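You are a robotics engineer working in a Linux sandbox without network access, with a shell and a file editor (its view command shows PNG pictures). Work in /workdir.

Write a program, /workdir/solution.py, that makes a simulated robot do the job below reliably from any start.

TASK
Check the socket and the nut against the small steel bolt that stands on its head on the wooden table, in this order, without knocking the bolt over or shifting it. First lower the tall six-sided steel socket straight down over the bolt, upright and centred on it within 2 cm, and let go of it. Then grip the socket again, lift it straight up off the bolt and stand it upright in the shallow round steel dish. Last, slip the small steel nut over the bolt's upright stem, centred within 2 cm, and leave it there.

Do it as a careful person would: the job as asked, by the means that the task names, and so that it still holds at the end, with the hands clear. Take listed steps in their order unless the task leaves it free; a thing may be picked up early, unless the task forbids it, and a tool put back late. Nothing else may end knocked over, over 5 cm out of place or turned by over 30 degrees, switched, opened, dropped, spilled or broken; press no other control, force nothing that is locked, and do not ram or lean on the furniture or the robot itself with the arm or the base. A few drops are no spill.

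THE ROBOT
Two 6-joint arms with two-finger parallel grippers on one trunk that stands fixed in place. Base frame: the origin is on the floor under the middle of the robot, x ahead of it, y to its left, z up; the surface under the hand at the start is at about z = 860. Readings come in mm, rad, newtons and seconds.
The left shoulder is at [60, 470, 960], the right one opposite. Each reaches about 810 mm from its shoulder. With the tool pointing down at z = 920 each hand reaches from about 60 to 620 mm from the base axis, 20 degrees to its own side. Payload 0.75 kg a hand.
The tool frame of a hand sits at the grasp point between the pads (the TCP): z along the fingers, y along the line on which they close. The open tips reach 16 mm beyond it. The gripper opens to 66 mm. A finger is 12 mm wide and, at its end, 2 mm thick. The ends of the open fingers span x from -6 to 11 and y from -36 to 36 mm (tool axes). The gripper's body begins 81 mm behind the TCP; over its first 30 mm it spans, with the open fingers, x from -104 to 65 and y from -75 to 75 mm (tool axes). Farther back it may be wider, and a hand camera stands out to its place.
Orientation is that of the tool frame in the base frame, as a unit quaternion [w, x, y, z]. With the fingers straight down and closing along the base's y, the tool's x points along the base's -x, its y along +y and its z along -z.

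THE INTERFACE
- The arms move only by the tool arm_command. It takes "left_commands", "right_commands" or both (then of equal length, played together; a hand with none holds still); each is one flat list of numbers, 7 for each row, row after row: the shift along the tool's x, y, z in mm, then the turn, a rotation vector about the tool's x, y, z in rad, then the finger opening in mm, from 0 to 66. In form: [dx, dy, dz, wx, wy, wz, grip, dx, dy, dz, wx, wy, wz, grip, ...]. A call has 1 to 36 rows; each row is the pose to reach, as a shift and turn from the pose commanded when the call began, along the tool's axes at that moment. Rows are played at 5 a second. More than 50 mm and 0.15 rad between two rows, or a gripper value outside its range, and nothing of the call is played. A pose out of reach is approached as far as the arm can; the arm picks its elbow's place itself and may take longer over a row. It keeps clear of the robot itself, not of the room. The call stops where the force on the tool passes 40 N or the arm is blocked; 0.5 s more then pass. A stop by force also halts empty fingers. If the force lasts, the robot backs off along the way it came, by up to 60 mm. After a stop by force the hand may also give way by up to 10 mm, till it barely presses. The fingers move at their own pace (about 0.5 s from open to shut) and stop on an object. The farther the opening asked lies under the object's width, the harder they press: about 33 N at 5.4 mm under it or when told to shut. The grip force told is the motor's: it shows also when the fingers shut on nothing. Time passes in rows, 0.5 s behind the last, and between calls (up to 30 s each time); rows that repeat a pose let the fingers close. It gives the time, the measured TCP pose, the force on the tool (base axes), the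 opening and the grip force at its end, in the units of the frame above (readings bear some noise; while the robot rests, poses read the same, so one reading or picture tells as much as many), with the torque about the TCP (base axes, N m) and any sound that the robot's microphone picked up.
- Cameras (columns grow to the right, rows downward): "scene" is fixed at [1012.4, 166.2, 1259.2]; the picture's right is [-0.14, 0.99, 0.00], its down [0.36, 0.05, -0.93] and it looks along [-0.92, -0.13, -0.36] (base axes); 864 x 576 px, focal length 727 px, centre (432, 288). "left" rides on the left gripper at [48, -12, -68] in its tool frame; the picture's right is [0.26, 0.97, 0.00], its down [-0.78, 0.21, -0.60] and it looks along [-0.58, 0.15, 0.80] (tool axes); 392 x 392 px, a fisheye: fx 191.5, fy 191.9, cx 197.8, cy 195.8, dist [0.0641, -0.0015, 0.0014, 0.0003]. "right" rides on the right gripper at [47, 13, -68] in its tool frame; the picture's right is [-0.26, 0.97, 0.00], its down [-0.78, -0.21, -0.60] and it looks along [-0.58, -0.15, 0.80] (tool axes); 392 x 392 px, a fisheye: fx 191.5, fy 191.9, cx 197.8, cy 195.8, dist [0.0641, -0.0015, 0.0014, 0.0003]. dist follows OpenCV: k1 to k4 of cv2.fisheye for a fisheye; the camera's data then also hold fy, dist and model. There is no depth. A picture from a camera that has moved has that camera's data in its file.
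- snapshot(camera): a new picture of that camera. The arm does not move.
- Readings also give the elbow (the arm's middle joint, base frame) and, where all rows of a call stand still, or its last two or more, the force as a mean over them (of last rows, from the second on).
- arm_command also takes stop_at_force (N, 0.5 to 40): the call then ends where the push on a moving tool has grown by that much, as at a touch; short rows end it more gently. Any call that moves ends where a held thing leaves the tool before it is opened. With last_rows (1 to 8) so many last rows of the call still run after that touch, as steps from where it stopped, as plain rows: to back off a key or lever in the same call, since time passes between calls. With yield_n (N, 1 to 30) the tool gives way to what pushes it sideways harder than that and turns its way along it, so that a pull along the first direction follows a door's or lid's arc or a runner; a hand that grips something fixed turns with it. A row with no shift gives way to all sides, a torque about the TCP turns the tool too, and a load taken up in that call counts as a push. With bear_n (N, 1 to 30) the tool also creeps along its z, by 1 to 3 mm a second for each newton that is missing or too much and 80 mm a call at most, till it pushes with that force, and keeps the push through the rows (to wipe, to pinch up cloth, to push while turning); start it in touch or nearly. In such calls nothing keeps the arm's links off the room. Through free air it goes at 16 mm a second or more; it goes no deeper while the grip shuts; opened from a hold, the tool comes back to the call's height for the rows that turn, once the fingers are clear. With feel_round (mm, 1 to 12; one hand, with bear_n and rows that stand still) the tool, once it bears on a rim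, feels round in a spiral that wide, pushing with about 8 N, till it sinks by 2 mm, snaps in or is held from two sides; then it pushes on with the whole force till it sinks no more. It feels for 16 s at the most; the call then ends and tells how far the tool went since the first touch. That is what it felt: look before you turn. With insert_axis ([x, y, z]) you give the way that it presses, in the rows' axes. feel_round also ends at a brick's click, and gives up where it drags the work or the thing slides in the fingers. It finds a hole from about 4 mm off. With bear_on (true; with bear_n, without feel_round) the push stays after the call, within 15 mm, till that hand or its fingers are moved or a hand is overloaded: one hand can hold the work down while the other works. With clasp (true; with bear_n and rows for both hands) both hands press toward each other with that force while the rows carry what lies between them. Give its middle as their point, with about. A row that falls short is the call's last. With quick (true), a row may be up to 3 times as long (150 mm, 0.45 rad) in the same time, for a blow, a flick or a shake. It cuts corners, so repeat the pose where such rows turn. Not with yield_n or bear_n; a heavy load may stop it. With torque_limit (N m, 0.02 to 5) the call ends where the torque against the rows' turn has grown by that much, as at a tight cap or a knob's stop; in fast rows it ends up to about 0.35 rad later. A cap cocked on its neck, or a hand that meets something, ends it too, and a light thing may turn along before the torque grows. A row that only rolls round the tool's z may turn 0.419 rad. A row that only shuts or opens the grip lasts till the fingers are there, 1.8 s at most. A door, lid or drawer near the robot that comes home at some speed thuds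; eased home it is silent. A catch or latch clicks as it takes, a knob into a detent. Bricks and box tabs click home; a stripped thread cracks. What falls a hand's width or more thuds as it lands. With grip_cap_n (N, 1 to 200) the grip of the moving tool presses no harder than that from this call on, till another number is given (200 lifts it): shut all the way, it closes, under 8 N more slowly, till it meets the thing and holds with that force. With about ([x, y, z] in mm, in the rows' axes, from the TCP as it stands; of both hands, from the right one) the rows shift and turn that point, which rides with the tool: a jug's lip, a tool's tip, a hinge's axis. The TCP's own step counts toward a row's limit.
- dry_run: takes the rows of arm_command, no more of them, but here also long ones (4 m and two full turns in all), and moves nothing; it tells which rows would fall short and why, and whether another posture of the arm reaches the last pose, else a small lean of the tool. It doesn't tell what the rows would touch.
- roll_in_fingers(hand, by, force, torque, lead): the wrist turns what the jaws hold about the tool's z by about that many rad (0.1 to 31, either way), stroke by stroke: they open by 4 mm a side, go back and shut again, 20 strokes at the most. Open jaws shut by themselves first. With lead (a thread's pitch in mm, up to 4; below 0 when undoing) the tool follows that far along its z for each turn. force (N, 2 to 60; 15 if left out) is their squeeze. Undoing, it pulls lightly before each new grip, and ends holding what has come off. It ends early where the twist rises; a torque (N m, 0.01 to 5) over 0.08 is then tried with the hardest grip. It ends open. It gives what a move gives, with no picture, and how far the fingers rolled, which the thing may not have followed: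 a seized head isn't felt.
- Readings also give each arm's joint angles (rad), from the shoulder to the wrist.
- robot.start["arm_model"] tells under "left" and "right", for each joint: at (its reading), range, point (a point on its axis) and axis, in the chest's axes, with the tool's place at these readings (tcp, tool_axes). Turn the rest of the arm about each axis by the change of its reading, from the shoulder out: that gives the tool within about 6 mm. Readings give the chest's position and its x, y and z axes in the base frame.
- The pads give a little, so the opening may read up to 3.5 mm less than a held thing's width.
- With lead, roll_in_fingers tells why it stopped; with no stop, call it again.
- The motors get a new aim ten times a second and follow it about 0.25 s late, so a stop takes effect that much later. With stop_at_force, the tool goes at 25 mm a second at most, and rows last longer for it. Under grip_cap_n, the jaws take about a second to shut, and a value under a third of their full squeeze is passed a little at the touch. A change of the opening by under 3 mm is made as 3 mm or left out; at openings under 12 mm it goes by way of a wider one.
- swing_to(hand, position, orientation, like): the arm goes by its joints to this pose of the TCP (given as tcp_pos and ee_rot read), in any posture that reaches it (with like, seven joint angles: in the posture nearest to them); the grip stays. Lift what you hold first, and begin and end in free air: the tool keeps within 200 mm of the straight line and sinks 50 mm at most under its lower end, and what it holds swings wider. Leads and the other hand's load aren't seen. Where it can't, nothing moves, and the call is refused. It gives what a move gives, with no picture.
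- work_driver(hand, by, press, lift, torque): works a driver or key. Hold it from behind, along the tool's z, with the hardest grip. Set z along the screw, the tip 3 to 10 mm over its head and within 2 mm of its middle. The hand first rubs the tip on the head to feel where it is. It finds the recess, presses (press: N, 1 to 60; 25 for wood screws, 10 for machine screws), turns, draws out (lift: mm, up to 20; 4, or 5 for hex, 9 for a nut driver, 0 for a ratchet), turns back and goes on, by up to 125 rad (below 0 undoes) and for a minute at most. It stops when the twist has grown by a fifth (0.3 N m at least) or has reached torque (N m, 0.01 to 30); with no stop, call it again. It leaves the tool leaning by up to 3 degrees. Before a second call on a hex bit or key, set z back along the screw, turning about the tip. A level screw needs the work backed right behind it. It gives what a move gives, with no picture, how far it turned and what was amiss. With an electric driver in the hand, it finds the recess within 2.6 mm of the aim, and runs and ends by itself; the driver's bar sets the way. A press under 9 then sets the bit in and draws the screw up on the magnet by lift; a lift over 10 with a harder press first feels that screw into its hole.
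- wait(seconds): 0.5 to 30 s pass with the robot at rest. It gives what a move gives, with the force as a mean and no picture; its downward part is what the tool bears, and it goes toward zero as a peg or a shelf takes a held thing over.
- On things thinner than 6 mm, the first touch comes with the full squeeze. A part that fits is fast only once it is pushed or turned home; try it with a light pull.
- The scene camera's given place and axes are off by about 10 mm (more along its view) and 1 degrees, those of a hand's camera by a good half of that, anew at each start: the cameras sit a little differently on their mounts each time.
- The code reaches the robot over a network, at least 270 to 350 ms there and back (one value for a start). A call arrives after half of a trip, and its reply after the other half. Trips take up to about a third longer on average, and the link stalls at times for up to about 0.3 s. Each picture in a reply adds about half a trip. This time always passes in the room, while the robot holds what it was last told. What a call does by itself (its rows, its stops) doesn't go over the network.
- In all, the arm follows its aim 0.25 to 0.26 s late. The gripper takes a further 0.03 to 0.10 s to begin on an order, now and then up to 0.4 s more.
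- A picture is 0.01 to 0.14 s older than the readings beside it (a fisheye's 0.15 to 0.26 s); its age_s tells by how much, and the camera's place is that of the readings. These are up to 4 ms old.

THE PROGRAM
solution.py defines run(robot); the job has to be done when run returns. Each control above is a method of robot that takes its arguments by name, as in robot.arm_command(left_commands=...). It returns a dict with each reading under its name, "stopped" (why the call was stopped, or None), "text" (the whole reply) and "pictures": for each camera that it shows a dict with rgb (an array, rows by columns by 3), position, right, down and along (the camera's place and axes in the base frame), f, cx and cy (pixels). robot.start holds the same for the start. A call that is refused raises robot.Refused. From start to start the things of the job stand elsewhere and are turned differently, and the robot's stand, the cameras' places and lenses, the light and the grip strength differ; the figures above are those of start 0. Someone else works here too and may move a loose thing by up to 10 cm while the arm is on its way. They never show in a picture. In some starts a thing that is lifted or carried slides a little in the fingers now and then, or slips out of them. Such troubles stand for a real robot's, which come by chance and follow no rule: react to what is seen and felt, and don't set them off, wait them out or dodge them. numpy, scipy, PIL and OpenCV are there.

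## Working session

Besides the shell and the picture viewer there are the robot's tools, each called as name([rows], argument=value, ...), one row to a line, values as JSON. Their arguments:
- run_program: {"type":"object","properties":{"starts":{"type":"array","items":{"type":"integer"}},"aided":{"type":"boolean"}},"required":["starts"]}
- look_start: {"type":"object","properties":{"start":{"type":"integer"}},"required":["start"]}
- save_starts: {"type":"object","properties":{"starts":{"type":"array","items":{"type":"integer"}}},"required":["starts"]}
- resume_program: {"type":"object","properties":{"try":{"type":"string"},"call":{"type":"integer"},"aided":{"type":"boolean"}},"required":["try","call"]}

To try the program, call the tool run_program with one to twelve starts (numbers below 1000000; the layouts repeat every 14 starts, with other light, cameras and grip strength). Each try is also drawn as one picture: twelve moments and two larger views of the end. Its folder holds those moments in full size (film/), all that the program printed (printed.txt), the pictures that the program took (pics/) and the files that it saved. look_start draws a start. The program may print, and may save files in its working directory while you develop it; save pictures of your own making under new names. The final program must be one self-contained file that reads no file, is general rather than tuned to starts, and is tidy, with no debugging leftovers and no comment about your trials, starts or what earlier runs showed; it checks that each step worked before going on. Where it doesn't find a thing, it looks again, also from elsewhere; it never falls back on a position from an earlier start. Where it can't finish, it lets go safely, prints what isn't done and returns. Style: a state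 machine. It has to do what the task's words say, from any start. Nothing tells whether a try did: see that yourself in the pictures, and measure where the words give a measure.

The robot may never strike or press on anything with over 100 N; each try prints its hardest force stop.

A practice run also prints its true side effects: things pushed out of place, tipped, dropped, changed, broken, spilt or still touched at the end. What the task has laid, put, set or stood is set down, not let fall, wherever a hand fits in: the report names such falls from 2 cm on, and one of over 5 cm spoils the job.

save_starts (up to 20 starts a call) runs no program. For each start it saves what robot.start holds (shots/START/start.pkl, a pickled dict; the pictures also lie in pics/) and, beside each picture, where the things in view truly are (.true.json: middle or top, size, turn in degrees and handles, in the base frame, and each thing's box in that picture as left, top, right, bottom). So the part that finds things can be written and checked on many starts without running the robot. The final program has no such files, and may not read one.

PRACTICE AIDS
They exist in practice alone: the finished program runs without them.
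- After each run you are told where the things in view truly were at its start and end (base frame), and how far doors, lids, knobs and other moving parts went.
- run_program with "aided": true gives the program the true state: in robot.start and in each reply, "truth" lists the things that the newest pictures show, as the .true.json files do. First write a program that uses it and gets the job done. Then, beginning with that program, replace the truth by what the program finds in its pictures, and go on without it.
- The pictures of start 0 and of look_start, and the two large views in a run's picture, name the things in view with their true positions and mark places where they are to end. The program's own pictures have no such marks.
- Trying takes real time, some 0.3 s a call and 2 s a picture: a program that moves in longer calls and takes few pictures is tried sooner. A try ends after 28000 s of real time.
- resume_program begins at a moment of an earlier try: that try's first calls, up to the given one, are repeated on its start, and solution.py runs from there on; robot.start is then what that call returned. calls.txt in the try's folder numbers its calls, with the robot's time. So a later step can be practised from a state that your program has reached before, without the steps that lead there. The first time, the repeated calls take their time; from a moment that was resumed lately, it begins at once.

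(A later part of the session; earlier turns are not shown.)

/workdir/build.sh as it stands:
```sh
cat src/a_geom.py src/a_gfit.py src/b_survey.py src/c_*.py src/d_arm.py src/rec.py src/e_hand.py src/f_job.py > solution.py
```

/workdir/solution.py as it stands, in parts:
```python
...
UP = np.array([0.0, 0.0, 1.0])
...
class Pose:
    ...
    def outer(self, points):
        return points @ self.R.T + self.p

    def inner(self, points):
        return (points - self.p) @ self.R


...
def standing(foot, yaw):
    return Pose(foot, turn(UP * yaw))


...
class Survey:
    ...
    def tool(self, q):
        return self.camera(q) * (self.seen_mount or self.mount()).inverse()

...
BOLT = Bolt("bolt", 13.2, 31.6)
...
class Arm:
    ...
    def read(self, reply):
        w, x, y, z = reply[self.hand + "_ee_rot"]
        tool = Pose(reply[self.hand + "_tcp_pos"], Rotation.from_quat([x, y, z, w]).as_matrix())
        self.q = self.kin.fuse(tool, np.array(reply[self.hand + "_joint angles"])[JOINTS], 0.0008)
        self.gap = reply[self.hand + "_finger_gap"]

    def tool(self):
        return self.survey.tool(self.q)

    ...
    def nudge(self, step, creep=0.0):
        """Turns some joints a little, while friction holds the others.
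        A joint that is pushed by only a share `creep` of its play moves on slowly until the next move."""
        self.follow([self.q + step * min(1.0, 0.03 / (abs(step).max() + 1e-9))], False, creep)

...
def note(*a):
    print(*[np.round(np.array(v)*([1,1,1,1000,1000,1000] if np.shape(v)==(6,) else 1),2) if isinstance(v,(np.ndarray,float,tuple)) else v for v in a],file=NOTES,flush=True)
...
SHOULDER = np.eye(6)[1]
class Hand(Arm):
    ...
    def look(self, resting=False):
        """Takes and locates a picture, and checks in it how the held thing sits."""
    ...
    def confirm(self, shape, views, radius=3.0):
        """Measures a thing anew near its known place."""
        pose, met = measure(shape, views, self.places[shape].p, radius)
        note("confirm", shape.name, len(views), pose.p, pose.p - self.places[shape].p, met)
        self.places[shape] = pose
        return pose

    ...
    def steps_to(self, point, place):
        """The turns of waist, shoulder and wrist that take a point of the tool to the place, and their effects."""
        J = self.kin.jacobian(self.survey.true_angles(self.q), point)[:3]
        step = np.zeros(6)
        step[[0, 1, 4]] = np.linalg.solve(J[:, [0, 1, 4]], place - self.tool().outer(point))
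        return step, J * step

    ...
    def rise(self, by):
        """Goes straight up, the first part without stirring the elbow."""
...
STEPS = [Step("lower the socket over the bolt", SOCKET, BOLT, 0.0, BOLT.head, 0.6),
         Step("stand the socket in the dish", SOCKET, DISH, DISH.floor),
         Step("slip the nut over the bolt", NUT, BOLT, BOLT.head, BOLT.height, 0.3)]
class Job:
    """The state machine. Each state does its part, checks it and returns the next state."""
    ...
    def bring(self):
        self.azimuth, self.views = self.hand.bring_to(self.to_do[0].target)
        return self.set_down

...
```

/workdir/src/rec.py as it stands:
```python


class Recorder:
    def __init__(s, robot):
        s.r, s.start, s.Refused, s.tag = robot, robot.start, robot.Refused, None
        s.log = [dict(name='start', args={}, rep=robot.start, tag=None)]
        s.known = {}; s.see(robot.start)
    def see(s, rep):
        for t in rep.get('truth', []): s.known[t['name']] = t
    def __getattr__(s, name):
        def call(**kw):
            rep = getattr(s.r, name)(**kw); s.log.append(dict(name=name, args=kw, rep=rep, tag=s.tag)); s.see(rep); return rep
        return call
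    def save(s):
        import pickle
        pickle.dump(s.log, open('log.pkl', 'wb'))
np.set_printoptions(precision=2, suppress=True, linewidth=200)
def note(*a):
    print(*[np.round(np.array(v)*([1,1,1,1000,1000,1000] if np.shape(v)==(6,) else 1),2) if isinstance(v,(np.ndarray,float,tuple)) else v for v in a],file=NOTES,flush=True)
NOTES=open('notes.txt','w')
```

```bash
cd /workdir && cat > exp15.py <<'EOF'
STEPS[:]=STEPS[2:]
def truth(job):
    k=job.robot.known; return (np.array(k['nut']['centre'])-k['bolt']['centre']).astype(int).tolist(),k['nut']['tilt'],k['bolt']['tilt'],k['bolt']['centre'][:2]
def thread(self, entry, within, F):
    foot=self.held.p
    def height(): return self.tool().outer(foot)[2]-entry[2]
    def sideways(goal):
        step,effects=self.steps_to(foot,goal); off=effects[:2,[0,4]]; s=np.zeros(6)
        s[[0,4]]=step[[0,4]]*(np.linalg.norm(off,axis=0)>within/2)
        return s,np.linalg.norm(off.sum(1))
    for _ in range(12):
        s,off=sideways(entry)
        if 1.8<height()<4.5 and off<0.5: break
        self.nudge(s+(0 if 1.8<height()<4.5 else self.steps_to(foot,entry+UP*3)[0]*SHOULDER))
        note('settle',F.inner(self.tool().outer(foot)))
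    down=self.steps_to(foot,self.tool().outer(foot)-UP)[0]*SHOULDER     # one mm down
    push,touches=0.6*self.friction[1,1]/abs(down[1]),0
    for count in range(60):
        h=height()
        if h<-2.5: return True
        r=0.15*np.sqrt(touches); a=2.4*touches
        s,off=sideways(entry+[r*np.cos(a),r*np.sin(a),0])
        self.nudge(s*(h>-0.6),push*down/self.friction[:,1])
        sunk=h-height()
        if height()>0.7 or height()<-0.6: push+=np.clip(0.55-sunk,-1,0.5)*(2 if sunk<0.15 and h>1.5 else 1)
        elif sunk<0.25: touches+=1
        note('thread',F.inner(self.tool().outer(foot)),np.round([sunk,push],2),touches,int(s[0]!=0),int(s[4]!=0))
        if touches>14: return False
    return False
def set_down(self):
    hand=self.hand
    for trial in range(5):
        if trial: hand.rise(6); self.bring()
        hand.look(); foot=hand.held.p
        target=hand.confirm(BOLT,self.views).p
        F=standing(target+UP*31.4,self.azimuth); n=len(self.robot.log)
        ok=thread(hand,F.p,0.2,F)
        note('X',trial,ok,len(self.robot.log)-n,F.inner(hand.tool().outer(foot)),*truth(self))
        for _ in range(5):
            if F.inner(hand.tool().outer(foot))[2]>3: break
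            hand.nudge(hand.steps_to(foot,F.p+UP*6)[0]*SHOULDER)
        if self.robot.known['bolt']['tilt']>20: break
Job.set_down=set_down
EOF
sh build.sh && cat exp15.py >> solution.py && python -c "import ast;ast.parse(open('solution.py').read())"
```

```text
(no output)
```

run_program(starts=[1,9,10], aided=true)

```text
start 1: the program ran to its end; ended at 403 s after 250 calls; force stops 0; side effects: dish nut is still touched; picture: runs/020_start1/film.png
truly, at the start (base frame, mm): deep plug socket middle [290.0, 157.0, 892.0], turned -98.0 degrees; bolt middle [343.0, 87.0, 876.0], turned -98.0 degrees; parts dish middle [474.0, 79.0, 873.0], turned 16.0 degrees; nut middle [300.0, -4.0, 865.0], turned -152.0 degrees; mixing cup middle [300.0, -200.0, 911.0], turned -90.0 degrees; two-cycle oil bottle cap middle [500.0, -200.0, 1004.0], turned -90.0 degrees; shop rag middle [302.0, -272.0, 865.0], its own corners [[343.0, -258.0, 861.0], [337.0, -255.0, 862.0], [327.0, -253.0, 861.0], [333.0, -223.0, 865.0]], 33% lying open; two-cycle oil bottle middle [500.0, -200.0, 935.0], turned -90.0 degrees; stir stick middle [240.0, -330.0, 863.0], turned -90.0 degrees; coolant overflow tank middle [610.0, -80.0, 920.0], turned -90.0 degrees; coolant bottle cap middle [560.0, -310.0, 1004.0], turned -90.0 degrees; mixing fuel bottle cap middle [450.0, -410.0, 1004.0], turned -90.0 degrees; coolant bottle middle [560.0, -310.0, 935.0], turned -90.0 degrees; mixing fuel bottle middle [450.0, -410.0, 935.0], turned -90.0 degrees
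truly, at the end (base frame, mm): deep plug socket middle [290.0, 157.0, 892.0], turned -98.0 degrees; bolt middle [344.0, 86.0, 876.0], turned -98.0 degrees; parts dish middle [474.0, 79.0, 873.0], turned 16.0 degrees; nut middle [343.0, 85.0, 903.0], turned -127.0 degrees; stir stick middle [240.0, -330.0, 863.0], turned -90.0 degrees; mixing cup middle [300.0, -200.0, 911.0], turned -90.0 degrees; mixing fuel bottle cap middle [450.0, -410.0, 1004.0], turned -90.0 degrees; shop rag middle [302.0, -272.0, 865.0], its own corners [[343.0, -258.0, 861.0], [337.0, -255.0, 862.0], [327.0, -253.0, 861.0], [333.0, -223.0, 865.0]], 33% lying open; coolant overflow tank middle [610.0, -80.0, 920.0], turned -90.0 degrees; two-cycle oil bottle middle [500.0, -200.0, 935.0], turned -90.0 degrees; mixing fuel bottle middle [450.0, -410.0, 935.0], turned -90.0 degrees; two-cycle oil bottle cap middle [500.0, -200.0, 1004.0], turned -90.0 degrees; rubber stamp middle [620.0, 300.0, 899.0], turned -180.0 degrees; coolant bottle cap middle [560.0, -310.0, 1004.0], turned -90.0 degrees; service card middle [600.0, 400.0, 861.0], turned -180.0 degrees; coolant bottle middle [560.0, -310.0, 935.0], turned -90.0 degrees
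Not done: slip the nut over the bolt

start 9: the program ran to its end; ended at 334 s after 206 calls; force stops 0; side effects: dish nut is still touched; picture: runs/020_start9/film.png
truly, at the start (base frame, mm): deep plug socket middle [310.0, 218.0, 892.0], turned 176.0 degrees; bolt middle [384.0, 198.0, 876.0], turned 126.0 degrees; parts dish middle [549.0, 84.0, 873.0], turned 135.0 degrees; nut middle [310.0, 68.0, 865.0], turned 25.0 degrees; mixing fuel bottle cap middle [500.0, -410.0, 1004.0], turned -90.0 degrees; mixing fuel bottle middle [500.0, -410.0, 935.0], turned -90.0 degrees; stir stick middle [290.0, -330.0, 863.0], turned -90.0 degrees; shop rag middle [352.0, -272.0, 865.0], its own corners [[393.0, -258.0, 861.0], [387.0, -255.0, 862.0], [377.0, -253.0, 861.0], [383.0, -223.0, 865.0]], 33% lying open; coolant bottle cap middle [610.0, -310.0, 1004.0], turned -90.0 degrees; coolant bottle middle [610.0, -310.0, 935.0], turned -90.0 degrees; mixing cup middle [350.0, -200.0, 911.0], turned -90.0 degrees; two-cycle oil bottle cap middle [550.0, -200.0, 1004.0], turned -90.0 degrees; two-cycle oil bottle middle [550.0, -200.0, 935.0], turned -90.0 degrees; service card middle [650.0, 400.0, 861.0], turned -180.0 degrees; rubber stamp middle [670.0, 300.0, 899.0], turned -180.0 degrees
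truly, at the end (base frame, mm): deep plug socket middle [310.0, 218.0, 892.0], turned 176.0 degrees; bolt middle [385.0, 197.0, 876.0], turned 127.0 degrees; parts dish middle [549.0, 84.0, 873.0], turned 135.0 degrees; nut middle [386.0, 196.0, 903.0], turned 126.0 degrees; stir stick middle [290.0, -330.0, 863.0], turned -90.0 degrees; rubber stamp middle [670.0, 300.0, 899.0], turned -180.0 degrees; mixing cup middle [350.0, -200.0, 911.0], turned -90.0 degrees; shop rag middle [352.0, -272.0, 865.0], its own corners [[393.0, -258.0, 861.0], [387.0, -255.0, 862.0], [377.0, -253.0, 861.0], [383.0, -223.0, 865.0]], 33% lying open; mixing fuel bottle cap middle [500.0, -410.0, 1004.0], turned -90.0 degrees; service card middle [650.0, 400.0, 861.0], turned -180.0 degrees; mixing fuel bottle middle [500.0, -410.0, 935.0], turned -90.0 degrees; coolant overflow tank middle [660.0, -80.0, 920.0], turned -90.0 degrees; two-cycle oil bottle cap middle [550.0, -200.0, 1004.0], turned -90.0 degrees; two-cycle oil bottle middle [550.0, -200.0, 935.0], turned -90.0 degrees; coolant bottle cap middle [610.0, -310.0, 1004.0], turned -90.0 degrees
Not done: slip the nut over the bolt

start 10: the program ran to its end; ended at 371 s after 226 calls; force stops 0; side effects: dish nut is still touched; picture: runs/020_start10/film.png
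truly, at the start (base frame, mm): deep plug socket middle [245.0, 217.0, 892.0], turned -74.0 degrees; bolt middle [315.0, -3.0, 876.0], turned 175.0 degrees; parts dish middle [496.0, 173.0, 873.0], turned -29.0 degrees; nut middle [263.0, -50.0, 865.0], turned 98.0 degrees; mixing cup middle [300.0, -250.0, 911.0], turned -90.0 degrees; two-cycle oil bottle cap middle [500.0, -250.0, 1004.0], turned -90.0 degrees; two-cycle oil bottle middle [500.0, -250.0, 935.0], turned -90.0 degrees; shop rag middle [302.0, -322.0, 865.0], its own corners [[343.0, -308.0, 861.0], [337.0, -305.0, 862.0], [327.0, -303.0, 861.0], [333.0, -273.0, 865.0]], 33% lying open; coolant overflow tank middle [610.0, -130.0, 920.0], turned -90.0 degrees; rubber stamp middle [620.0, 250.0, 899.0], turned -180.0 degrees; stir stick middle [240.0, -380.0, 863.0], turned -90.0 degrees; service card middle [600.0, 350.0, 861.0], turned -180.0 degrees; coolant bottle cap middle [560.0, -360.0, 1004.0], turned -90.0 degrees
truly, at the end (base frame, mm): deep plug socket middle [245.0, 217.0, 892.0], turned -74.0 degrees; bolt middle [315.0, -3.0, 876.0], turned 176.0 degrees; parts dish middle [496.0, 173.0, 873.0], turned -29.0 degrees; nut middle [314.0, -2.0, 900.0], turned 117.0 degrees; mixing cup middle [300.0, -250.0, 911.0], turned -90.0 degrees; stir stick middle [240.0, -380.0, 863.0], turned -90.0 degrees; shop rag middle [302.0, -322.0, 865.0], its own corners [[343.0, -308.0, 861.0], [337.0, -305.0, 862.0], [327.0, -303.0, 861.0], [333.0, -273.0, 865.0]], 33% lying open; mixing fuel bottle cap middle [450.0, -460.0, 1004.0], turned -90.0 degrees; two-cycle oil bottle middle [500.0, -250.0, 935.0], turned -90.0 degrees; coolant overflow tank middle [610.0, -130.0, 920.0], turned -90.0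 degrees; two-cycle oil bottle cap middle [500.0, -250.0, 1004.0], turned -90.0 degrees; mixing fuel bottle middle [450.0, -460.0, 935.0], turned -90.0 degrees; coolant bottle cap middle [560.0, -360.0, 1004.0], turned -90.0 degrees; rubber stamp middle [620.0, 250.0, 899.0], turned -180.0 degrees; coolant bottle middle [560.0, -360.0, 935.0], turned -90.0 degrees
Not done: slip the nut over the bolt
```

```bash
cd /workdir && grep -h '^X' runs/020_start*/notes.txt; grep -E '^(X|thread|settle)' runs/020_start9/notes.txt | head -60
```

```text
X 0 False 27 [ 0.55 -0.19  0.3 ] [1, -1, 20] 1 0 [343.0, 87.0]
X 1 False 28 [-0.16 -0.01  0.59] [0, 0, 20] 1 0 [343.0, 87.0]
X 2 False 34 [-0.26 -0.18  0.03] [0, -1, 20] 2 0 [343.0, 87.0]
X 3 False 32 [-0.    0.04  0.22] [0, 0, 20] 1 0 [343.0, 87.0]
X 4 False 39 [-0.06 -0.42  0.4 ] [-1, 0, 21] 2 0 [344.0, 86.0]
X 0 False 25 [ 0.12  0.15 -0.08] [0, 0, 20] 0 0 [315.0, -3.0]
X 1 False 29 [ 0.51  0.29 -0.33] [0, 0, 20] 1 0 [315.0, -3.0]
X 2 False 29 [-0.24 -0.11 -0.24] [0, 0, 20] 1 0 [315.0, -3.0]
X 3 False 26 [-0.07 -0.29 -0.22] [0, -1, 20] 0 0 [315.0, -3.0]
X 4 True 23 [-1.94  0.44 -2.53] [-1, 0, 18] 1 3 [315.0, -2.0]
X 0 True 25 [-0.27 -0.1  -2.53] [0, 0, 18] 2 0 [384.0, 198.0]
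X 1 True 20 [ 0.55  0.13 -3.1 ] [1, -1, 17] 1 1 [384.0, 198.0]
X 2 False 23 [0.48 0.44 0.24] [1, 0, 20] 2 1 [384.0, 198.0]
X 3 True 19 [ 0.2  -0.07 -3.26] [0, 1, 17] 1 0 [384.0, 197.0]
X 4 False 26 [ 0.86  0.13 -0.22] [0, -1, 20] 2 0 [385.0, 197.0]
settle [0.65 0.19 4.4 ]
thread [0.17 0.1  4.22] [0.18 4.58] 0 0 0
thread [0.3  0.11 4.32] [-0.1   5.58] 0 1 1
thread [0.45 0.12 4.42] [-0.1   6.58] 0 0 1
thread [0.52 0.07 4.34] [0.09 7.51] 0 0 1
thread [1.01 0.36 4.42] [-0.09  8.51] 0 0 1
thread [-0.52  0.04  1.83] [2.59 7.51] 0 0 1
thread [-0.45 -0.42  0.64] [1.19 7.51] 0 1 1
thread [-0.21 -0.41  0.61] [0.03 7.51] 1 1 1
thread [0.17 0.31 0.65] [-0.04  7.51] 2 1 1
thread [ 0.45 -0.09  0.01] [0.65 7.51] 2 1 0
thread [ 0.65 -0.04 -0.08] [0.08 7.51] 3 0 1
thread [ 0.7  -0.01 -0.17] [0.09 7.51] 4 1 1
thread [ 0.92 -0.01 -0.07] [-0.09  7.51] 5 1 1
thread [ 0.69  0.06 -0.16] [0.09 7.51] 6 1 1
thread [ 0.69  0.27 -0.23] [0.07 7.51] 7 1 1
thread [ 0.87  0.05 -0.21] [-0.02  7.51] 8 1 1
thread [ 0.78  0.24 -0.29] [0.09 7.51] 9 1 1
thread [ 0.37  0.08 -0.29] [-0.01  7.51] 10 0 1
thread [ 0.31 -0.4  -0.2 ] [-0.09  7.51] 11 1 0
thread [-1.06 -0.51 -1.53] [1.33 6.73] 11 1 1
thread [-0.92 -0.39 -1.55] [0.02 7.23] 11 1 1
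thread [-0.94 -0.39 -1.74] [0.19 7.59] 11 1 1
thread [-0.88 -0.32 -1.84] [0.1  8.04] 11 1 1
thread [-0.27 -0.1  -2.53] [0.69 7.9 ] 11 1 1
X 0 True 25 [-0.27 -0.1  -2.53] [0, 0, 18] 2 0 [384.0, 198.0]
settle [0.   0.46 3.07]
settle [-0.12  0.08  3.09]
settle [0.13 0.02 3.38]
thread [1.46 0.62 3.97] [-0.59  5.13] 0 0 1
thread [1.21 0.49 3.74] [0.23 5.45] 0 0 1
thread [ 0.28 -0.52  3.25] [0.49 5.51] 0 0 1
thread [-0.12 -0.02  3.16] [0.09 6.43] 0 1 1
thread [0.04 0.01 3.11] [0.06 7.42] 0 1 1
thread [0.15 0.03 2.93] [0.17 7.8 ] 0 0 1
thread [0.22 0.11 2.72] [0.21 8.14] 0 0 1
thread [ 0.51 -0.05  1.39] [1.34 7.35] 0 0 1
thread [-0.01 -0.36  0.63] [0.76 7.35] 0 1 1
thread [0.05 0.19 0.01] [0.62 7.35] 0 1 1
thread [ 0.2  -0.29 -0.18] [0.19 7.35] 1 1 1
thread [ 0.1  -0.24 -0.34] [0.16 7.35] 2 1 1
thread [-0.01 -0.29 -0.89] [0.55 7.35] 2 0 0
thread [ 0.03 -0.22 -1.06] [0.17 7.73] 2 1 0
thread [-0.04 -0.29 -1.25] [0.19 8.1 ] 2 0 0
thread [ 0.39  0.11 -1.81] [0.57 8.08] 2 0 0
thread [ 0.55  0.13 -3.1 ] [1.29 7.34] 2 0 1
X 1 True 20 [ 0.55  0.13 -3.1 ] [1, -1, 17] 1 1 [384.0, 198.0]
settle [0.28 0.07 2.45]
thread [-0.07  0.33  2.39] [0.06 5.09] 0 0 1
thread [0.09 0.42 2.39] [-0.    6.09] 0 1 1
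thread [0.26 0.46 2.41] [-0.02  7.09] 0 1 1
thread [0.38 0.07 2.31] [0.1  7.99] 0 1 0
thread [0.67 0.33 1.69] [0.62 7.92] 0 0 0
thread [-0.62 -0.17  0.14] [1.56 7.92] 0 0 1
thread [-0.38 -0.16  0.19] [-0.05  7.92] 1 1 1
thread [-0.29 -0.14  0.21] [-0.02  7.92] 2 0 1
thread [-0.06 -0.11  0.22] [-0.01  7.92] 3 1 1
thread [0.59 0.72 0.25] [-0.03  7.92] 4 1 1
thread [0.16 0.2  0.27] [-0.02  7.92] 5 1 1
thread [0.81 0.3  0.31] [-0.03  7.92] 6 1 1
```

```bash
cd /workdir && cat > t_first.py <<'EOF'
import sys,re,glob,numpy as np
for f in sorted(glob.glob(f'runs/{sys.argv[1]}_start*/notes.txt')):
    print(f); seq=[]
    for l in open(f):
        if l.startswith('thread'):
            v=[float(x) for x in re.findall(r'-?\d+\.\d*',l)]; seq.append(v[:3])
        if l.startswith('X'):
            s=np.array(seq); seq=[]
            i=np.argmax(s[:,2]<0.66)
            print(l.split()[1:3],' '.join('(%.2f %.2f %.2f)'%tuple(p) for p in s[max(i-1,0):i+4]))
EOF
python t_first.py 020; grep -E '^(held|confirm|gripped)' runs/020_start1/notes.txt | tail -32 | cut -c1-110
```

```text
runs/020_start1/notes.txt
['0', 'False'] (0.60 -0.11 1.83) (0.34 0.51 0.39) (0.36 0.47 0.31) (-0.68 0.55 0.47) (-0.47 0.17 0.54)
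['1', 'False'] (0.99 -0.29 1.65) (-0.70 -0.63 0.43) (-0.68 -0.49 0.52) (-0.56 -0.31 0.53) (-0.34 -0.29 0.48)
['2', 'False'] (0.43 0.51 0.82) (0.36 0.10 0.43) (0.42 -0.26 0.16) (0.50 -0.30 0.16) (0.52 -0.19 0.16)
['3', 'False'] (0.72 0.68 1.47) (-0.49 -0.34 0.51) (-0.35 -0.31 0.52) (-0.21 -0.18 0.52) (-0.05 -0.09 0.52)
['4', 'False'] (0.31 0.30 1.01) (-0.84 -0.05 0.44) (-0.63 -0.13 0.42) (-0.23 -0.23 0.56) (-0.23 -0.22 0.56)
runs/020_start10/notes.txt
['0', 'False'] (0.33 -0.04 1.42) (0.39 -0.03 0.37) (0.73 0.08 0.14) (0.87 -0.01 0.14) (0.91 0.01 0.11)
['1', 'False'] (0.67 0.17 0.69) (0.75 -0.09 0.21) (0.20 0.48 -0.17) (0.09 0.49 -0.17) (0.12 0.36 -0.17)
['2', 'False'] (0.10 -0.02 0.71) (0.65 0.12 -0.05) (0.91 0.01 -0.27) (-0.08 0.01 -0.25) (0.02 0.06 -0.34)
['3', 'False'] (0.78 0.57 1.92) (0.02 0.22 0.60) (-0.16 0.14 0.21) (-0.23 -0.23 -0.21) (-0.20 -0.14 -0.39)
['4', 'True'] (0.77 0.95 1.17) (0.55 -0.93 0.39) (0.38 -0.81 -0.02) (0.34 -0.68 -0.11) (0.34 -0.68 -0.11)
runs/020_start9/notes.txt
['0', 'True'] (-0.52 0.04 1.83) (-0.45 -0.42 0.64) (-0.21 -0.41 0.61) (0.17 0.31 0.65) (0.45 -0.09 0.01)
['1', 'True'] (0.51 -0.05 1.39) (-0.01 -0.36 0.63) (0.05 0.19 0.01) (0.20 -0.29 -0.18) (0.10 -0.24 -0.34)
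['2', 'False'] (0.67 0.33 1.69) (-0.62 -0.17 0.14) (-0.38 -0.16 0.19) (-0.29 -0.14 0.21) (-0.06 -0.11 0.22)
['3', 'True'] (1.04 0.36 2.95) (-0.60 -0.04 0.30) (-0.14 -0.00 0.16) (0.01 0.12 0.15) (0.37 0.20 0.18)
['4', 'False'] (0.56 0.33 1.33) (0.44 -0.49 0.23) (0.59 -0.29 0.25) (0.69 -0.23 0.21) (0.91 -0.17 0.19)
held nut [ 0.01 -0.03 -0.05  0.32 20.35 -2.63] 0.79
confirm bolt 3 [345.58  82.46 860.  ] [-0.22  0.06  0.  ] 0.78
held nut [ 0.02 -0.11 -0.06  0.52 17.56  0.35] 0.89
confirm bolt 3 [345.55  82.54 860.  ] [-0.03  0.07  0.  ] 0.76
held nut [ 0.01  0.02 -0.02  0.04 23.37  1.23] 0.68
held nut [ 0.01  0.08 -0.04 -0.65 19.07  3.74] 0.84
confirm bolt 2 [345.44  82.57 860.  ] [ 2.44 -4.43  0.  ] 0.76
held nut [ 0.01  0.1  -0.02 -0.3  16.1  -0.6 ] 0.63
confirm bolt 3 [345.47  82.61 860.  ] [0.03 0.04 0.  ] 0.77
held nut [ 0.01  0.04 -0.03 -0.19 18.8  -2.46] 0.63
confirm bolt 3 [345.44  82.62 860.  ] [-0.02  0.01  0.  ] 0.79
held nut [ 0.01  0.08  0.   -0.18 13.57 -2.67] 0.79
held nut [ 0.01  0.04 -0.05 -0.81 17.81  1.38] 0.79
confirm bolt 2 [346.05  82.29 860.  ] [ 3.05 -4.71  0.  ] 0.79
held nut [ 0.02  0.06  0.01  0.02 16.81 -0.36] 0.74
confirm bolt 3 [345.94  82.27 860.  ] [-0.11 -0.02  0.  ] 0.74
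held nut [-0.    0.06 -0.06 -0.02 17.95 -1.26] 0.63
confirm bolt 3 [345.94  82.3  860.  ] [0.   0.02 0.  ] 0.74
held nut [ 0.01  0.05  0.02  0.07 20.93 -0.24] 0.79
held nut [ 0.02  0.03 -0.   -0.44 16.14  4.1 ] 0.68
confirm bolt 2 [345.47  82.6  860.  ] [ 2.47 -4.4   0.  ] 0.74
held nut [ 0.01  0.11  0.02 -0.11 14.56 -3.94] 0.63
confirm bolt 3 [345.43  82.64 860.  ] [-0.04  0.04  0.  ] 0.77
held nut [-0.    0.07  0.01 -0.73 17.17  3.04] 0.74
confirm bolt 3 [345.46  82.66 860.  ] [0.03 0.02 0.  ] 0.77
held nut [ 0.02  0.09  0.01 -0.09 15.19  0.69] 0.84
held nut [ 0.02  0.03 -0.01 -0.51 19.24  1.47] 0.68
confirm bolt 2 [345.92  82.26 860.  ] [ 2.92 -4.74  0.  ] 0.79
held nut [ 0.    0.09 -0.   -0.57 14.23 -1.41] 0.68
confirm bolt 3 [345.89  82.29 860.  ] [-0.03  0.03  0.  ] 0.79
held nut [-0.01  0.09 -0.01 -0.47 17.35  0.38] 0.79
confirm bolt 3 [345.91  82.29 860.  ] [ 0.02 -0.01  0.  ] 0.79
```

```bash
cd /workdir && cat > exp16.py <<'EOF'
STEPS[:]=STEPS[2:]
def truth(job):
    k=job.robot.known; return (np.array(k['nut']['centre'])-k['bolt']['centre']).astype(int).tolist(),k['nut']['tilt'],k['bolt']['tilt'],k['bolt']['centre'][:2]
def thread(self, entry, within, F, tries):
    foot=self.held.p
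    def at(): return F.inner(self.tool().outer(foot))
    def shoulder(z): return self.steps_to(foot,entry+UP*z)[0]*SHOULDER
    level,waited=0.0,0
    for count in range(80):
        step,effects=self.steps_to(foot,entry); off=effects[:2,[0,4]]; s=np.zeros(6)
        s[[0,4]]=step[[0,4]]*(np.linalg.norm(off,axis=0)>within/2)
        h=at()[2]
        if h<level-1.5: return True
        if h<1.0:
            self.nudge(shoulder(2.5+waited)); waited=waited+1 if at()[2]<1 else 0
        elif not tries: return False
        elif h>6 or np.linalg.norm(off.sum(1))>within*(1+waited/4):
            self.nudge(s+shoulder(3)*(h>6)); waited+=1
        else:
            a=np.r_[-F.R[:2,:2].T@off.sum(1),h]; fr=self.friction.copy(),self.doubt.copy()
            self.nudge(shoulder(-2.5)); waited=0
            if -1.5<at()[2]<1: self.friction,self.doubt=fr; tries-=1
            rep=self.robot.log[-1]['rep']
            note('dip',a,at(),rep[self.hand+'_force'],truth(self))
    return False
def set_down(self):
    hand=self.hand
    for trial in range(7):
        if trial: hand.rise(6); self.bring()
        hand.look(); foot=hand.held.p
        target=hand.confirm(BOLT,self.views).p
        F=standing(target+UP*31.4,self.azimuth); n=len(self.robot.log)
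        ok=thread(hand,F.p,0.25,F,6)
        note('X',trial,ok,len(self.robot.log)-n,target[:2],F.inner(hand.tool().outer(foot)),*truth(self))
        for _ in range(5):
            if F.inner(hand.tool().outer(foot))[2]>3: break
            hand.nudge(hand.steps_to(foot,F.p+UP*6)[0]*SHOULDER)
        if self.robot.known['bolt']['tilt']>20: break
Job.set_down=set_down
EOF
sh build.sh && cat exp16.py >> solution.py && python -c "import ast;ast.parse(open('solution.py').read())"
```

```text
(no output)
```

run_program(starts=[1,9,10], aided=true)

```text
start 1: the program crashed; ended at 128 s after 68 calls; force stops 0; side effects: dish nut is still touched; picture: runs/021_start1/film.png
truly, at the start (base frame, mm): deep plug socket middle [290.0, 157.0, 892.0], turned -98.0 degrees; bolt middle [343.0, 87.0, 876.0], turned -98.0 degrees; parts dish middle [474.0, 79.0, 873.0], turned 16.0 degrees; nut middle [300.0, -4.0, 865.0], turned -152.0 degrees; mixing cup middle [300.0, -200.0, 911.0], turned -90.0 degrees; two-cycle oil bottle cap middle [500.0, -200.0, 1004.0], turned -90.0 degrees; shop rag middle [302.0, -272.0, 865.0], its own corners [[343.0, -258.0, 861.0], [337.0, -255.0, 862.0], [327.0, -253.0, 861.0], [333.0, -223.0, 865.0]], 33% lying open; two-cycle oil bottle middle [500.0, -200.0, 935.0], turned -90.0 degrees; stir stick middle [240.0, -330.0, 863.0], turned -90.0 degrees; coolant overflow tank middle [610.0, -80.0, 920.0], turned -90.0 degrees; coolant bottle cap middle [560.0, -310.0, 1004.0], turned -90.0 degrees; mixing fuel bottle cap middle [450.0, -410.0, 1004.0], turned -90.0 degrees; coolant bottle middle [560.0, -310.0, 935.0], turned -90.0 degrees; mixing fuel bottle middle [450.0, -410.0, 935.0], turned -90.0 degrees
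truly, at the end (base frame, mm): deep plug socket middle [290.0, 157.0, 892.0], turned -98.0 degrees; bolt middle [343.0, 87.0, 876.0], turned -98.0 degrees; parts dish middle [474.0, 79.0, 873.0], turned 16.0 degrees; nut middle [343.0, 86.0, 896.0], turned -126.0 degrees; stir stick middle [240.0, -330.0, 863.0], turned -90.0 degrees; mixing cup middle [300.0, -200.0, 911.0], turned -90.0 degrees; mixing fuel bottle cap middle [450.0, -410.0, 1004.0], turned -90.0 degrees; shop rag middle [302.0, -272.0, 865.0], its own corners [[343.0, -258.0, 861.0], [337.0, -255.0, 862.0], [327.0, -253.0, 861.0], [333.0, -223.0, 865.0]], 33% lying open; coolant overflow tank middle [610.0, -80.0, 920.0], turned -90.0 degrees; two-cycle oil bottle middle [500.0, -200.0, 935.0], turned -90.0 degrees; mixing fuel bottle middle [450.0, -410.0, 935.0], turned -90.0 degrees; two-cycle oil bottle cap middle [500.0, -200.0, 1004.0], turned -90.0 degrees; rubber stamp middle [620.0, 300.0, 899.0], turned -180.0 degrees; coolant bottle cap middle [560.0, -310.0, 1004.0], turned -90.0 degrees; service card middle [600.0, 400.0, 861.0], turned -180.0 degrees; coolant bottle middle [560.0, -310.0, 935.0], turned -90.0 degrees
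the fingers shut to 0.0 mm and not on the nut
Traceback (most recent call last):
  File "solution.py", line 1232, in run
    try: Job(robot).run()
         ~~~~~~~~~~~~~~^^
  File "solution.py", line 1221, in run
    state = state()
  File "solution.py", line 1271, in set_down
    ok=thread(hand,F.p,0.25,F,6)
  File "solution.py", line 1262, in thread
    note('dip',a,at(),rep[self.hand+'_force'],truth(self))
    ~~~~^^^^^^^^^^^^^^^^^^^^^^^^^^^^^^^^^^^^^^^^^^^^^^^^^^
  File "solution.py", line 856, in note
    print(*[np.round(np.array(v)*([1,1,1,1000,1000,1000] if np.shape(v)==(6,) else 1),2) if isinstance(v,(np.ndarray,float,tuple)) else v for v in a],file=NOTES,flush=True)
                     ~~~~~~~~^^^
ValueError: setting an array element with a sequence. The requested array has an inhomogeneous shape after 1 dimensions. The detected shape was (4,) + inhomogeneous part.

start 9: the program crashed; ended at 110 s after 55 calls; force stops 0; side effects: dish nut is still touched; picture: runs/021_start9/film.png
truly, at the start (base frame, mm): deep plug socket middle [310.0, 218.0, 892.0], turned 176.0 degrees; bolt middle [384.0, 198.0, 876.0], turned 126.0 degrees; parts dish middle [549.0, 84.0, 873.0], turned 135.0 degrees; nut middle [310.0, 68.0, 865.0], turned 25.0 degrees; mixing fuel bottle cap middle [500.0, -410.0, 1004.0], turned -90.0 degrees; mixing fuel bottle middle [500.0, -410.0, 935.0], turned -90.0 degrees; stir stick middle [290.0, -330.0, 863.0], turned -90.0 degrees; shop rag middle [352.0, -272.0, 865.0], its own corners [[393.0, -258.0, 861.0], [387.0, -255.0, 862.0], [377.0, -253.0, 861.0], [383.0, -223.0, 865.0]], 33% lying open; coolant bottle cap middle [610.0, -310.0, 1004.0], turned -90.0 degrees; coolant bottle middle [610.0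, -310.0, 935.0], turned -90.0 degrees; mixing cup middle [350.0, -200.0, 911.0], turned -90.0 degrees; two-cycle oil bottle cap middle [550.0, -200.0, 1004.0], turned -90.0 degrees; two-cycle oil bottle middle [550.0, -200.0, 935.0], turned -90.0 degrees; service card middle [650.0, 400.0, 861.0], turned -180.0 degrees; rubber stamp middle [670.0, 300.0, 899.0], turned -180.0 degrees
truly, at the end (base frame, mm): deep plug socket middle [310.0, 218.0, 892.0], turned 176.0 degrees; bolt middle [384.0, 198.0, 876.0], turned 126.0 degrees; parts dish middle [549.0, 84.0, 873.0], turned 135.0 degrees; nut middle [385.0, 198.0, 896.0], turned 125.0 degrees; stir stick middle [290.0, -330.0, 863.0], turned -90.0 degrees; rubber stamp middle [670.0, 300.0, 899.0], turned -180.0 degrees; mixing cup middle [350.0, -200.0, 911.0], turned -90.0 degrees; shop rag middle [352.0, -272.0, 865.0], its own corners [[393.0, -258.0, 861.0], [387.0, -255.0, 862.0], [377.0, -253.0, 861.0], [383.0, -223.0, 865.0]], 33% lying open; mixing fuel bottle cap middle [500.0, -410.0, 1004.0], turned -90.0 degrees; service card middle [650.0, 400.0, 861.0], turned -180.0 degrees; mixing fuel bottle middle [500.0, -410.0, 935.0], turned -90.0 degrees; coolant overflow tank middle [660.0, -80.0, 920.0], turned -90.0 degrees; two-cycle oil bottle cap middle [550.0, -200.0, 1004.0], turned -90.0 degrees; coolant bottle cap middle [610.0, -310.0, 1004.0], turned -90.0 degrees; two-cycle oil bottle middle [550.0, -200.0, 935.0], turned -90.0 degrees
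Traceback (most recent call last):
  File "solution.py", line 1232, in run
    try: Job(robot).run()
         ~~~~~~~~~~~~~~^^
  File "solution.py", line 1221, in run
    state = state()
  File "solution.py", line 1271, in set_down
    ok=thread(hand,F.p,0.25,F,6)
  File "solution.py", line 1262, in thread
    note('dip',a,at(),rep[self.hand+'_force'],truth(self))
    ~~~~^^^^^^^^^^^^^^^^^^^^^^^^^^^^^^^^^^^^^^^^^^^^^^^^^^
  File "solution.py", line 856, in note
    print(*[np.round(np.array(v)*([1,1,1,1000,1000,1000] if np.shape(v)==(6,) else 1),2) if isinstance(v,(np.ndarray,float,tuple)) else v for v in a],file=NOTES,flush=True)
                     ~~~~~~~~^^^
ValueError: setting an array element with a sequence. The requested array has an inhomogeneous shape after 1 dimensions. The detected shape was (4,) + inhomogeneous part.

start 10: the program crashed; ended at 132 s after 70 calls; force stops 0; side effects: dish nut is still touched; picture: runs/021_start10/film.png
truly, at the start (base frame, mm): deep plug socket middle [245.0, 217.0, 892.0], turned -74.0 degrees; bolt middle [315.0, -3.0, 876.0], turned 175.0 degrees; parts dish middle [496.0, 173.0, 873.0], turned -29.0 degrees; nut middle [263.0, -50.0, 865.0], turned 98.0 degrees; mixing cup middle [300.0, -250.0, 911.0], turned -90.0 degrees; two-cycle oil bottle cap middle [500.0, -250.0, 1004.0], turned -90.0 degrees; two-cycle oil bottle middle [500.0, -250.0, 935.0], turned -90.0 degrees; shop rag middle [302.0, -322.0, 865.0], its own corners [[343.0, -308.0, 861.0], [337.0, -305.0, 862.0], [327.0, -303.0, 861.0], [333.0, -273.0, 865.0]], 33% lying open; coolant overflow tank middle [610.0, -130.0, 920.0], turned -90.0 degrees; rubber stamp middle [620.0, 250.0, 899.0], turned -180.0 degrees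; stir stick middle [240.0, -380.0, 863.0], turned -90.0 degrees; service card middle [600.0, 350.0, 861.0], turned -180.0 degrees; coolant bottle cap middle [560.0, -360.0, 1004.0], turned -90.0 degrees
truly, at the end (base frame, mm): deep plug socket middle [245.0, 217.0, 892.0], turned -74.0 degrees; bolt middle [315.0, -3.0, 876.0], turned 175.0 degrees; parts dish middle [496.0, 173.0, 873.0], turned -29.0 degrees; nut middle [314.0, -3.0, 897.0], turned 118.0 degrees; mixing cup middle [300.0, -250.0, 911.0], turned -90.0 degrees; stir stick middle [240.0, -380.0, 863.0], turned -90.0 degrees; shop rag middle [302.0, -322.0, 865.0], its own corners [[343.0, -308.0, 861.0], [337.0, -305.0, 862.0], [327.0, -303.0, 861.0], [333.0, -273.0, 865.0]], 33% lying open; mixing fuel bottle cap middle [450.0, -460.0, 1004.0], turned -90.0 degrees; two-cycle oil bottle middle [500.0, -250.0, 935.0], turned -90.0 degrees; coolant overflow tank middle [610.0, -130.0, 920.0], turned -90.0 degrees; two-cycle oil bottle cap middle [500.0, -250.0, 1004.0], turned -90.0 degrees; mixing fuel bottle middle [450.0, -460.0, 935.0], turned -90.0 degrees; coolant bottle cap middle [560.0, -360.0, 1004.0], turned -90.0 degrees; rubber stamp middle [620.0, 250.0, 899.0], turned -180.0 degrees; coolant bottle middle [560.0, -360.0, 935.0], turned -90.0 degrees
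the fingers shut to 0.0 mm and not on the nut
Traceback (most recent call last):
  File "solution.py", line 1232, in run
    try: Job(robot).run()
         ~~~~~~~~~~~~~~^^
  File "solution.py", line 1221, in run
    state = state()
  File "solution.py", line 1271, in set_down
    ok=thread(hand,F.p,0.25,F,6)
  File "solution.py", line 1262, in thread
    note('dip',a,at(),rep[self.hand+'_force'],truth(self))
    ~~~~^^^^^^^^^^^^^^^^^^^^^^^^^^^^^^^^^^^^^^^^^^^^^^^^^^
  File "solution.py", line 856, in note
    print(*[np.round(np.array(v)*([1,1,1,1000,1000,1000] if np.shape(v)==(6,) else 1),2) if isinstance(v,(np.ndarray,float,tuple)) else v for v in a],file=NOTES,flush=True)
                     ~~~~~~~~^^^
ValueError: setting an array element with a sequence. The requested array has an inhomogeneous shape after 1 dimensions. The detected shape was (4,) + inhomogeneous part.
```

```bash
cd /workdir && sed -i 's/,truth(self))$/,*truth(self))/' exp16.py && python - <<'EOF'
s=open('src/rec.py').read()
s=s.replace("""def note(*a):
    print(*[np.round(np.array(v)*([1,1,1,1000,1000,1000] if np.shape(v)==(6,) else 1),2) if isinstance(v,(np.ndarray,float,tuple)) else v for v in a],file=NOTES,flush=True)""",
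"""def note(*a):
    def f(v):
        try: return np.round(np.array(v)*([1,1,1,1000,1000,1000] if np.shape(v)==(6,) else 1),2) if isinstance(v,(np.ndarray,float,tuple)) else v
        except Exception: return v
    print(*map(f,a),file=NOTES,flush=True)""")
open('src/rec.py','w').write(s)
EOF
grep -B14 -A2 TROUBLE runs/021_start1/notes.txt | cut -c1-200; grep -B7 -A1 TROUBLE runs/021_start10/notes.txt | cut -c1-200; sh build.sh && cat exp16.py >> solution.py
```

```text
look [ 230.75  206.65 1148.36] False
== take slip the nut over the bolt [('deep', [290.0, 157.0, 892.0], 0), ('bolt', [343.0, 87.0, 876.0], 0), ('part', [474.0, 79.0, 873.0], 0), ('nut', [300.0, -4.0, 865.0], 0)]
move over [ 442.37  148.34 1058.68] [317.79  16.21 964.75] 919.19
move over [319.34  14.75 968.91] [273.18  -6.37 964.75] 897.15
confirm nut 2 [301.82  -8.2  860.  ] [ 1.82 -4.2   0.  ] 0.87
plan nut [0.25 4.67 0.2 ] -0.51
move over [274.58  -6.28 966.94] [301.74 -10.22 917.15] 897.15
confirm nut 1 [304.74  -7.44 860.  ] [2.92 0.76 0.  ] 0.04
confirm nut 2 [305.41  -4.15 860.  ] [0.67 3.28 0.  ] 0.09
lower [ 0.87 -1.41  9.53] 6.0
lower [-0.2   0.23  2.92] 6.0
lower [-0.35  0.62 -0.04] 2.04
confirm nut 3 [305.69  -4.02 860.  ] [0.28 0.14 0.  ] 0.06
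at grasp [ 0.03 -0.29  0.02] [-0.29  0.04 -0.03]
TROUBLE take the fingers shut to 0.0 mm and not on the nut [305.9   -7.28 879.3 ]
== recover slip the nut over the bolt [('deep', [290.0, 157.0, 892.0], 0), ('bolt', [343.0, 87.0, 876.0], 0), ('part', [474.0, 79.0, 873.0], 0), ('nut', [243.0, 26.0, 865.0], 0)]
== take slip the nut over the bolt [('deep', [290.0, 157.0, 892.0], 0), ('bolt', [343.0, 87.0, 876.0], 0), ('part', [474.0, 79.0, 873.0], 0), ('nut', [243.0, 26.0, 865.0], 0)]
confirm nut 1 [249.1  -49.08 860.  ] [-2.71  3.25  0.  ] 0.35
confirm nut 2 [247.07 -48.06 860.  ] [-2.03  1.02  0.  ] 0.22
lower [ 1.1  -0.2   8.55] 6.0
lower [ 0.07 -0.94  3.57] 5.99
lower [0.65 0.45 0.78] 2.5
confirm nut 3 [248.32 -46.33 860.  ] [1.25 1.72 0.  ] 0.17
at grasp [-1.68 -0.59 -0.66] [-0.39 -1.58  0.98]
TROUBLE take the fingers shut to 0.0 mm and not on the nut [248.47 -49.64 879.6 ]
== recover slip the nut over the bolt [('deep', [245.0, 217.0, 892.0], 0), ('bolt', [315.0, -3.0, 876.0], 0), ('part', [496.0, 173.0, 873.0], 0), ('nut', [272.0, -106.0, 865.0], 0)]
```

run_program(starts=[1,9,10], aided=true)

```text
start 1: the program ran to its end; ended at 464 s after 289 calls; force stops 0; side effects: dish nut is still touched; picture: runs/022_start1/film.png
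truly, at the start (base frame, mm): deep plug socket middle [290.0, 157.0, 892.0], turned -98.0 degrees; bolt middle [343.0, 87.0, 876.0], turned -98.0 degrees; parts dish middle [474.0, 79.0, 873.0], turned 16.0 degrees; nut middle [300.0, -4.0, 865.0], turned -152.0 degrees; mixing cup middle [300.0, -200.0, 911.0], turned -90.0 degrees; two-cycle oil bottle cap middle [500.0, -200.0, 1004.0], turned -90.0 degrees; shop rag middle [302.0, -272.0, 865.0], its own corners [[343.0, -258.0, 861.0], [337.0, -255.0, 862.0], [327.0, -253.0, 861.0], [333.0, -223.0, 865.0]], 33% lying open; two-cycle oil bottle middle [500.0, -200.0, 935.0], turned -90.0 degrees; stir stick middle [240.0, -330.0, 863.0], turned -90.0 degrees; coolant overflow tank middle [610.0, -80.0, 920.0], turned -90.0 degrees; coolant bottle cap middle [560.0, -310.0, 1004.0], turned -90.0 degrees; mixing fuel bottle cap middle [450.0, -410.0, 1004.0], turned -90.0 degrees; coolant bottle middle [560.0, -310.0, 935.0], turned -90.0 degrees; mixing fuel bottle middle [450.0, -410.0, 935.0], turned -90.0 degrees
truly, at the end (base frame, mm): deep plug socket middle [290.0, 157.0, 892.0], turned -98.0 degrees; bolt middle [344.0, 85.0, 876.0], turned -98.0 degrees; parts dish middle [474.0, 79.0, 873.0], turned 16.0 degrees; nut middle [343.0, 84.0, 903.0], turned -128.0 degrees; stir stick middle [240.0, -330.0, 863.0], turned -90.0 degrees; mixing cup middle [300.0, -200.0, 911.0], turned -90.0 degrees; mixing fuel bottle cap middle [450.0, -410.0, 1004.0], turned -90.0 degrees; shop rag middle [302.0, -272.0, 865.0], its own corners [[343.0, -258.0, 861.0], [337.0, -255.0, 862.0], [327.0, -253.0, 861.0], [333.0, -223.0, 865.0]], 33% lying open; coolant overflow tank middle [610.0, -80.0, 920.0], turned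 -90.0 degrees; two-cycle oil bottle middle [500.0, -200.0, 935.0], turned -90.0 degrees; mixing fuel bottle middle [450.0, -410.0, 935.0], turned -90.0 degrees; two-cycle oil bottle cap middle [500.0, -200.0, 1004.0], turned -90.0 degrees; rubber stamp middle [620.0, 300.0, 899.0], turned -180.0 degrees; coolant bottle cap middle [560.0, -310.0, 1004.0], turned -90.0 degrees; coolant bottle middle [560.0, -310.0, 935.0], turned -90.0 degrees; service card middle [600.0, 400.0, 861.0], turned -180.0 degrees
Not done: slip the nut over the bolt

start 9: the program ran to its end; ended at 359 s after 219 calls; force stops 0; side effects: dish nut is still touched; picture: runs/022_start9/film.png
truly, at the start (base frame, mm): deep plug socket middle [310.0, 218.0, 892.0], turned 176.0 degrees; bolt middle [384.0, 198.0, 876.0], turned 126.0 degrees; parts dish middle [549.0, 84.0, 873.0], turned 135.0 degrees; nut middle [310.0, 68.0, 865.0], turned 25.0 degrees; mixing fuel bottle cap middle [500.0, -410.0, 1004.0], turned -90.0 degrees; mixing fuel bottle middle [500.0, -410.0, 935.0], turned -90.0 degrees; stir stick middle [290.0, -330.0, 863.0], turned -90.0 degrees; shop rag middle [352.0, -272.0, 865.0], its own corners [[393.0, -258.0, 861.0], [387.0, -255.0, 862.0], [377.0, -253.0, 861.0], [383.0, -223.0, 865.0]], 33% lying open; coolant bottle cap middle [610.0, -310.0, 1004.0], turned -90.0 degrees; coolant bottle middle [610.0, -310.0, 935.0], turned -90.0 degrees; mixing cup middle [350.0, -200.0, 911.0], turned -90.0 degrees; two-cycle oil bottle cap middle [550.0, -200.0, 1004.0], turned -90.0 degrees; two-cycle oil bottle middle [550.0, -200.0, 935.0], turned -90.0 degrees; service card middle [650.0, 400.0, 861.0], turned -180.0 degrees; rubber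 stamp middle [670.0, 300.0, 899.0], turned -180.0 degrees
truly, at the end (base frame, mm): deep plug socket middle [310.0, 218.0, 892.0], turned 176.0 degrees; bolt middle [384.0, 198.0, 876.0], turned 125.0 degrees; parts dish middle [549.0, 84.0, 873.0], turned 135.0 degrees; nut middle [384.0, 196.0, 903.0], turned 125.0 degrees; stir stick middle [290.0, -330.0, 863.0], turned -90.0 degrees; rubber stamp middle [670.0, 300.0, 899.0], turned -180.0 degrees; mixing cup middle [350.0, -200.0, 911.0], turned -90.0 degrees; shop rag middle [352.0, -272.0, 865.0], its own corners [[393.0, -258.0, 861.0], [387.0, -255.0, 862.0], [377.0, -253.0, 861.0], [383.0, -223.0, 865.0]], 33% lying open; mixing fuel bottle cap middle [500.0, -410.0, 1004.0], turned -90.0 degrees; service card middle [650.0, 400.0, 861.0], turned -180.0 degrees; mixing fuel bottle middle [500.0, -410.0, 935.0], turned -90.0 degrees; coolant overflow tank middle [660.0, -80.0, 920.0], turned -90.0 degrees; two-cycle oil bottle cap middle [550.0, -200.0, 1004.0], turned -90.0 degrees; coolant bottle cap middle [610.0, -310.0, 1004.0], turned -90.0 degrees; two-cycle oil bottle middle [550.0, -200.0, 935.0], turned -90.0 degrees
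Not done: slip the nut over the bolt

start 10: the program ran to its end; ended at 357 s after 213 calls; force stops 0; side effects: dish nut is still touched; picture: runs/022_start10/film.png
truly, at the start (base frame, mm): deep plug socket middle [245.0, 217.0, 892.0], turned -74.0 degrees; bolt middle [315.0, -3.0, 876.0], turned 175.0 degrees; parts dish middle [496.0, 173.0, 873.0], turned -29.0 degrees; nut middle [263.0, -50.0, 865.0], turned 98.0 degrees; mixing cup middle [300.0, -250.0, 911.0], turned -90.0 degrees; two-cycle oil bottle cap middle [500.0, -250.0, 1004.0], turned -90.0 degrees; two-cycle oil bottle middle [500.0, -250.0, 935.0], turned -90.0 degrees; shop rag middle [302.0, -322.0, 865.0], its own corners [[343.0, -308.0, 861.0], [337.0, -305.0, 862.0], [327.0, -303.0, 861.0], [333.0, -273.0, 865.0]], 33% lying open; coolant overflow tank middle [610.0, -130.0, 920.0], turned -90.0 degrees; rubber stamp middle [620.0, 250.0, 899.0], turned -180.0 degrees; stir stick middle [240.0, -380.0, 863.0], turned -90.0 degrees; service card middle [600.0, 350.0, 861.0], turned -180.0 degrees; coolant bottle cap middle [560.0, -360.0, 1004.0], turned -90.0 degrees
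truly, at the end (base frame, mm): deep plug socket middle [245.0, 217.0, 892.0], turned -74.0 degrees; bolt middle [315.0, -3.0, 876.0], turned 176.0 degrees; parts dish middle [496.0, 173.0, 873.0], turned -29.0 degrees; nut middle [315.0, -4.0, 901.0], turned 117.0 degrees; mixing cup middle [300.0, -250.0, 911.0], turned -90.0 degrees; stir stick middle [240.0, -380.0, 863.0], turned -90.0 degrees; shop rag middle [302.0, -322.0, 865.0], its own corners [[343.0, -308.0, 861.0], [337.0, -305.0, 862.0], [327.0, -303.0, 861.0], [333.0, -273.0, 865.0]], 33% lying open; mixing fuel bottle cap middle [450.0, -460.0, 1004.0], turned -90.0 degrees; two-cycle oil bottle middle [500.0, -250.0, 935.0], turned -90.0 degrees; coolant overflow tank middle [610.0, -130.0, 920.0], turned -90.0 degrees; two-cycle oil bottle cap middle [500.0, -250.0, 1004.0], turned -90.0 degrees; mixing fuel bottle middle [450.0, -460.0, 935.0], turned -90.0 degrees; coolant bottle cap middle [560.0, -360.0, 1004.0], turned -90.0 degrees; rubber stamp middle [620.0, 250.0, 899.0], turned -180.0 degrees; coolant bottle middle [560.0, -360.0, 935.0], turned -90.0 degrees
Not done: slip the nut over the bolt
```

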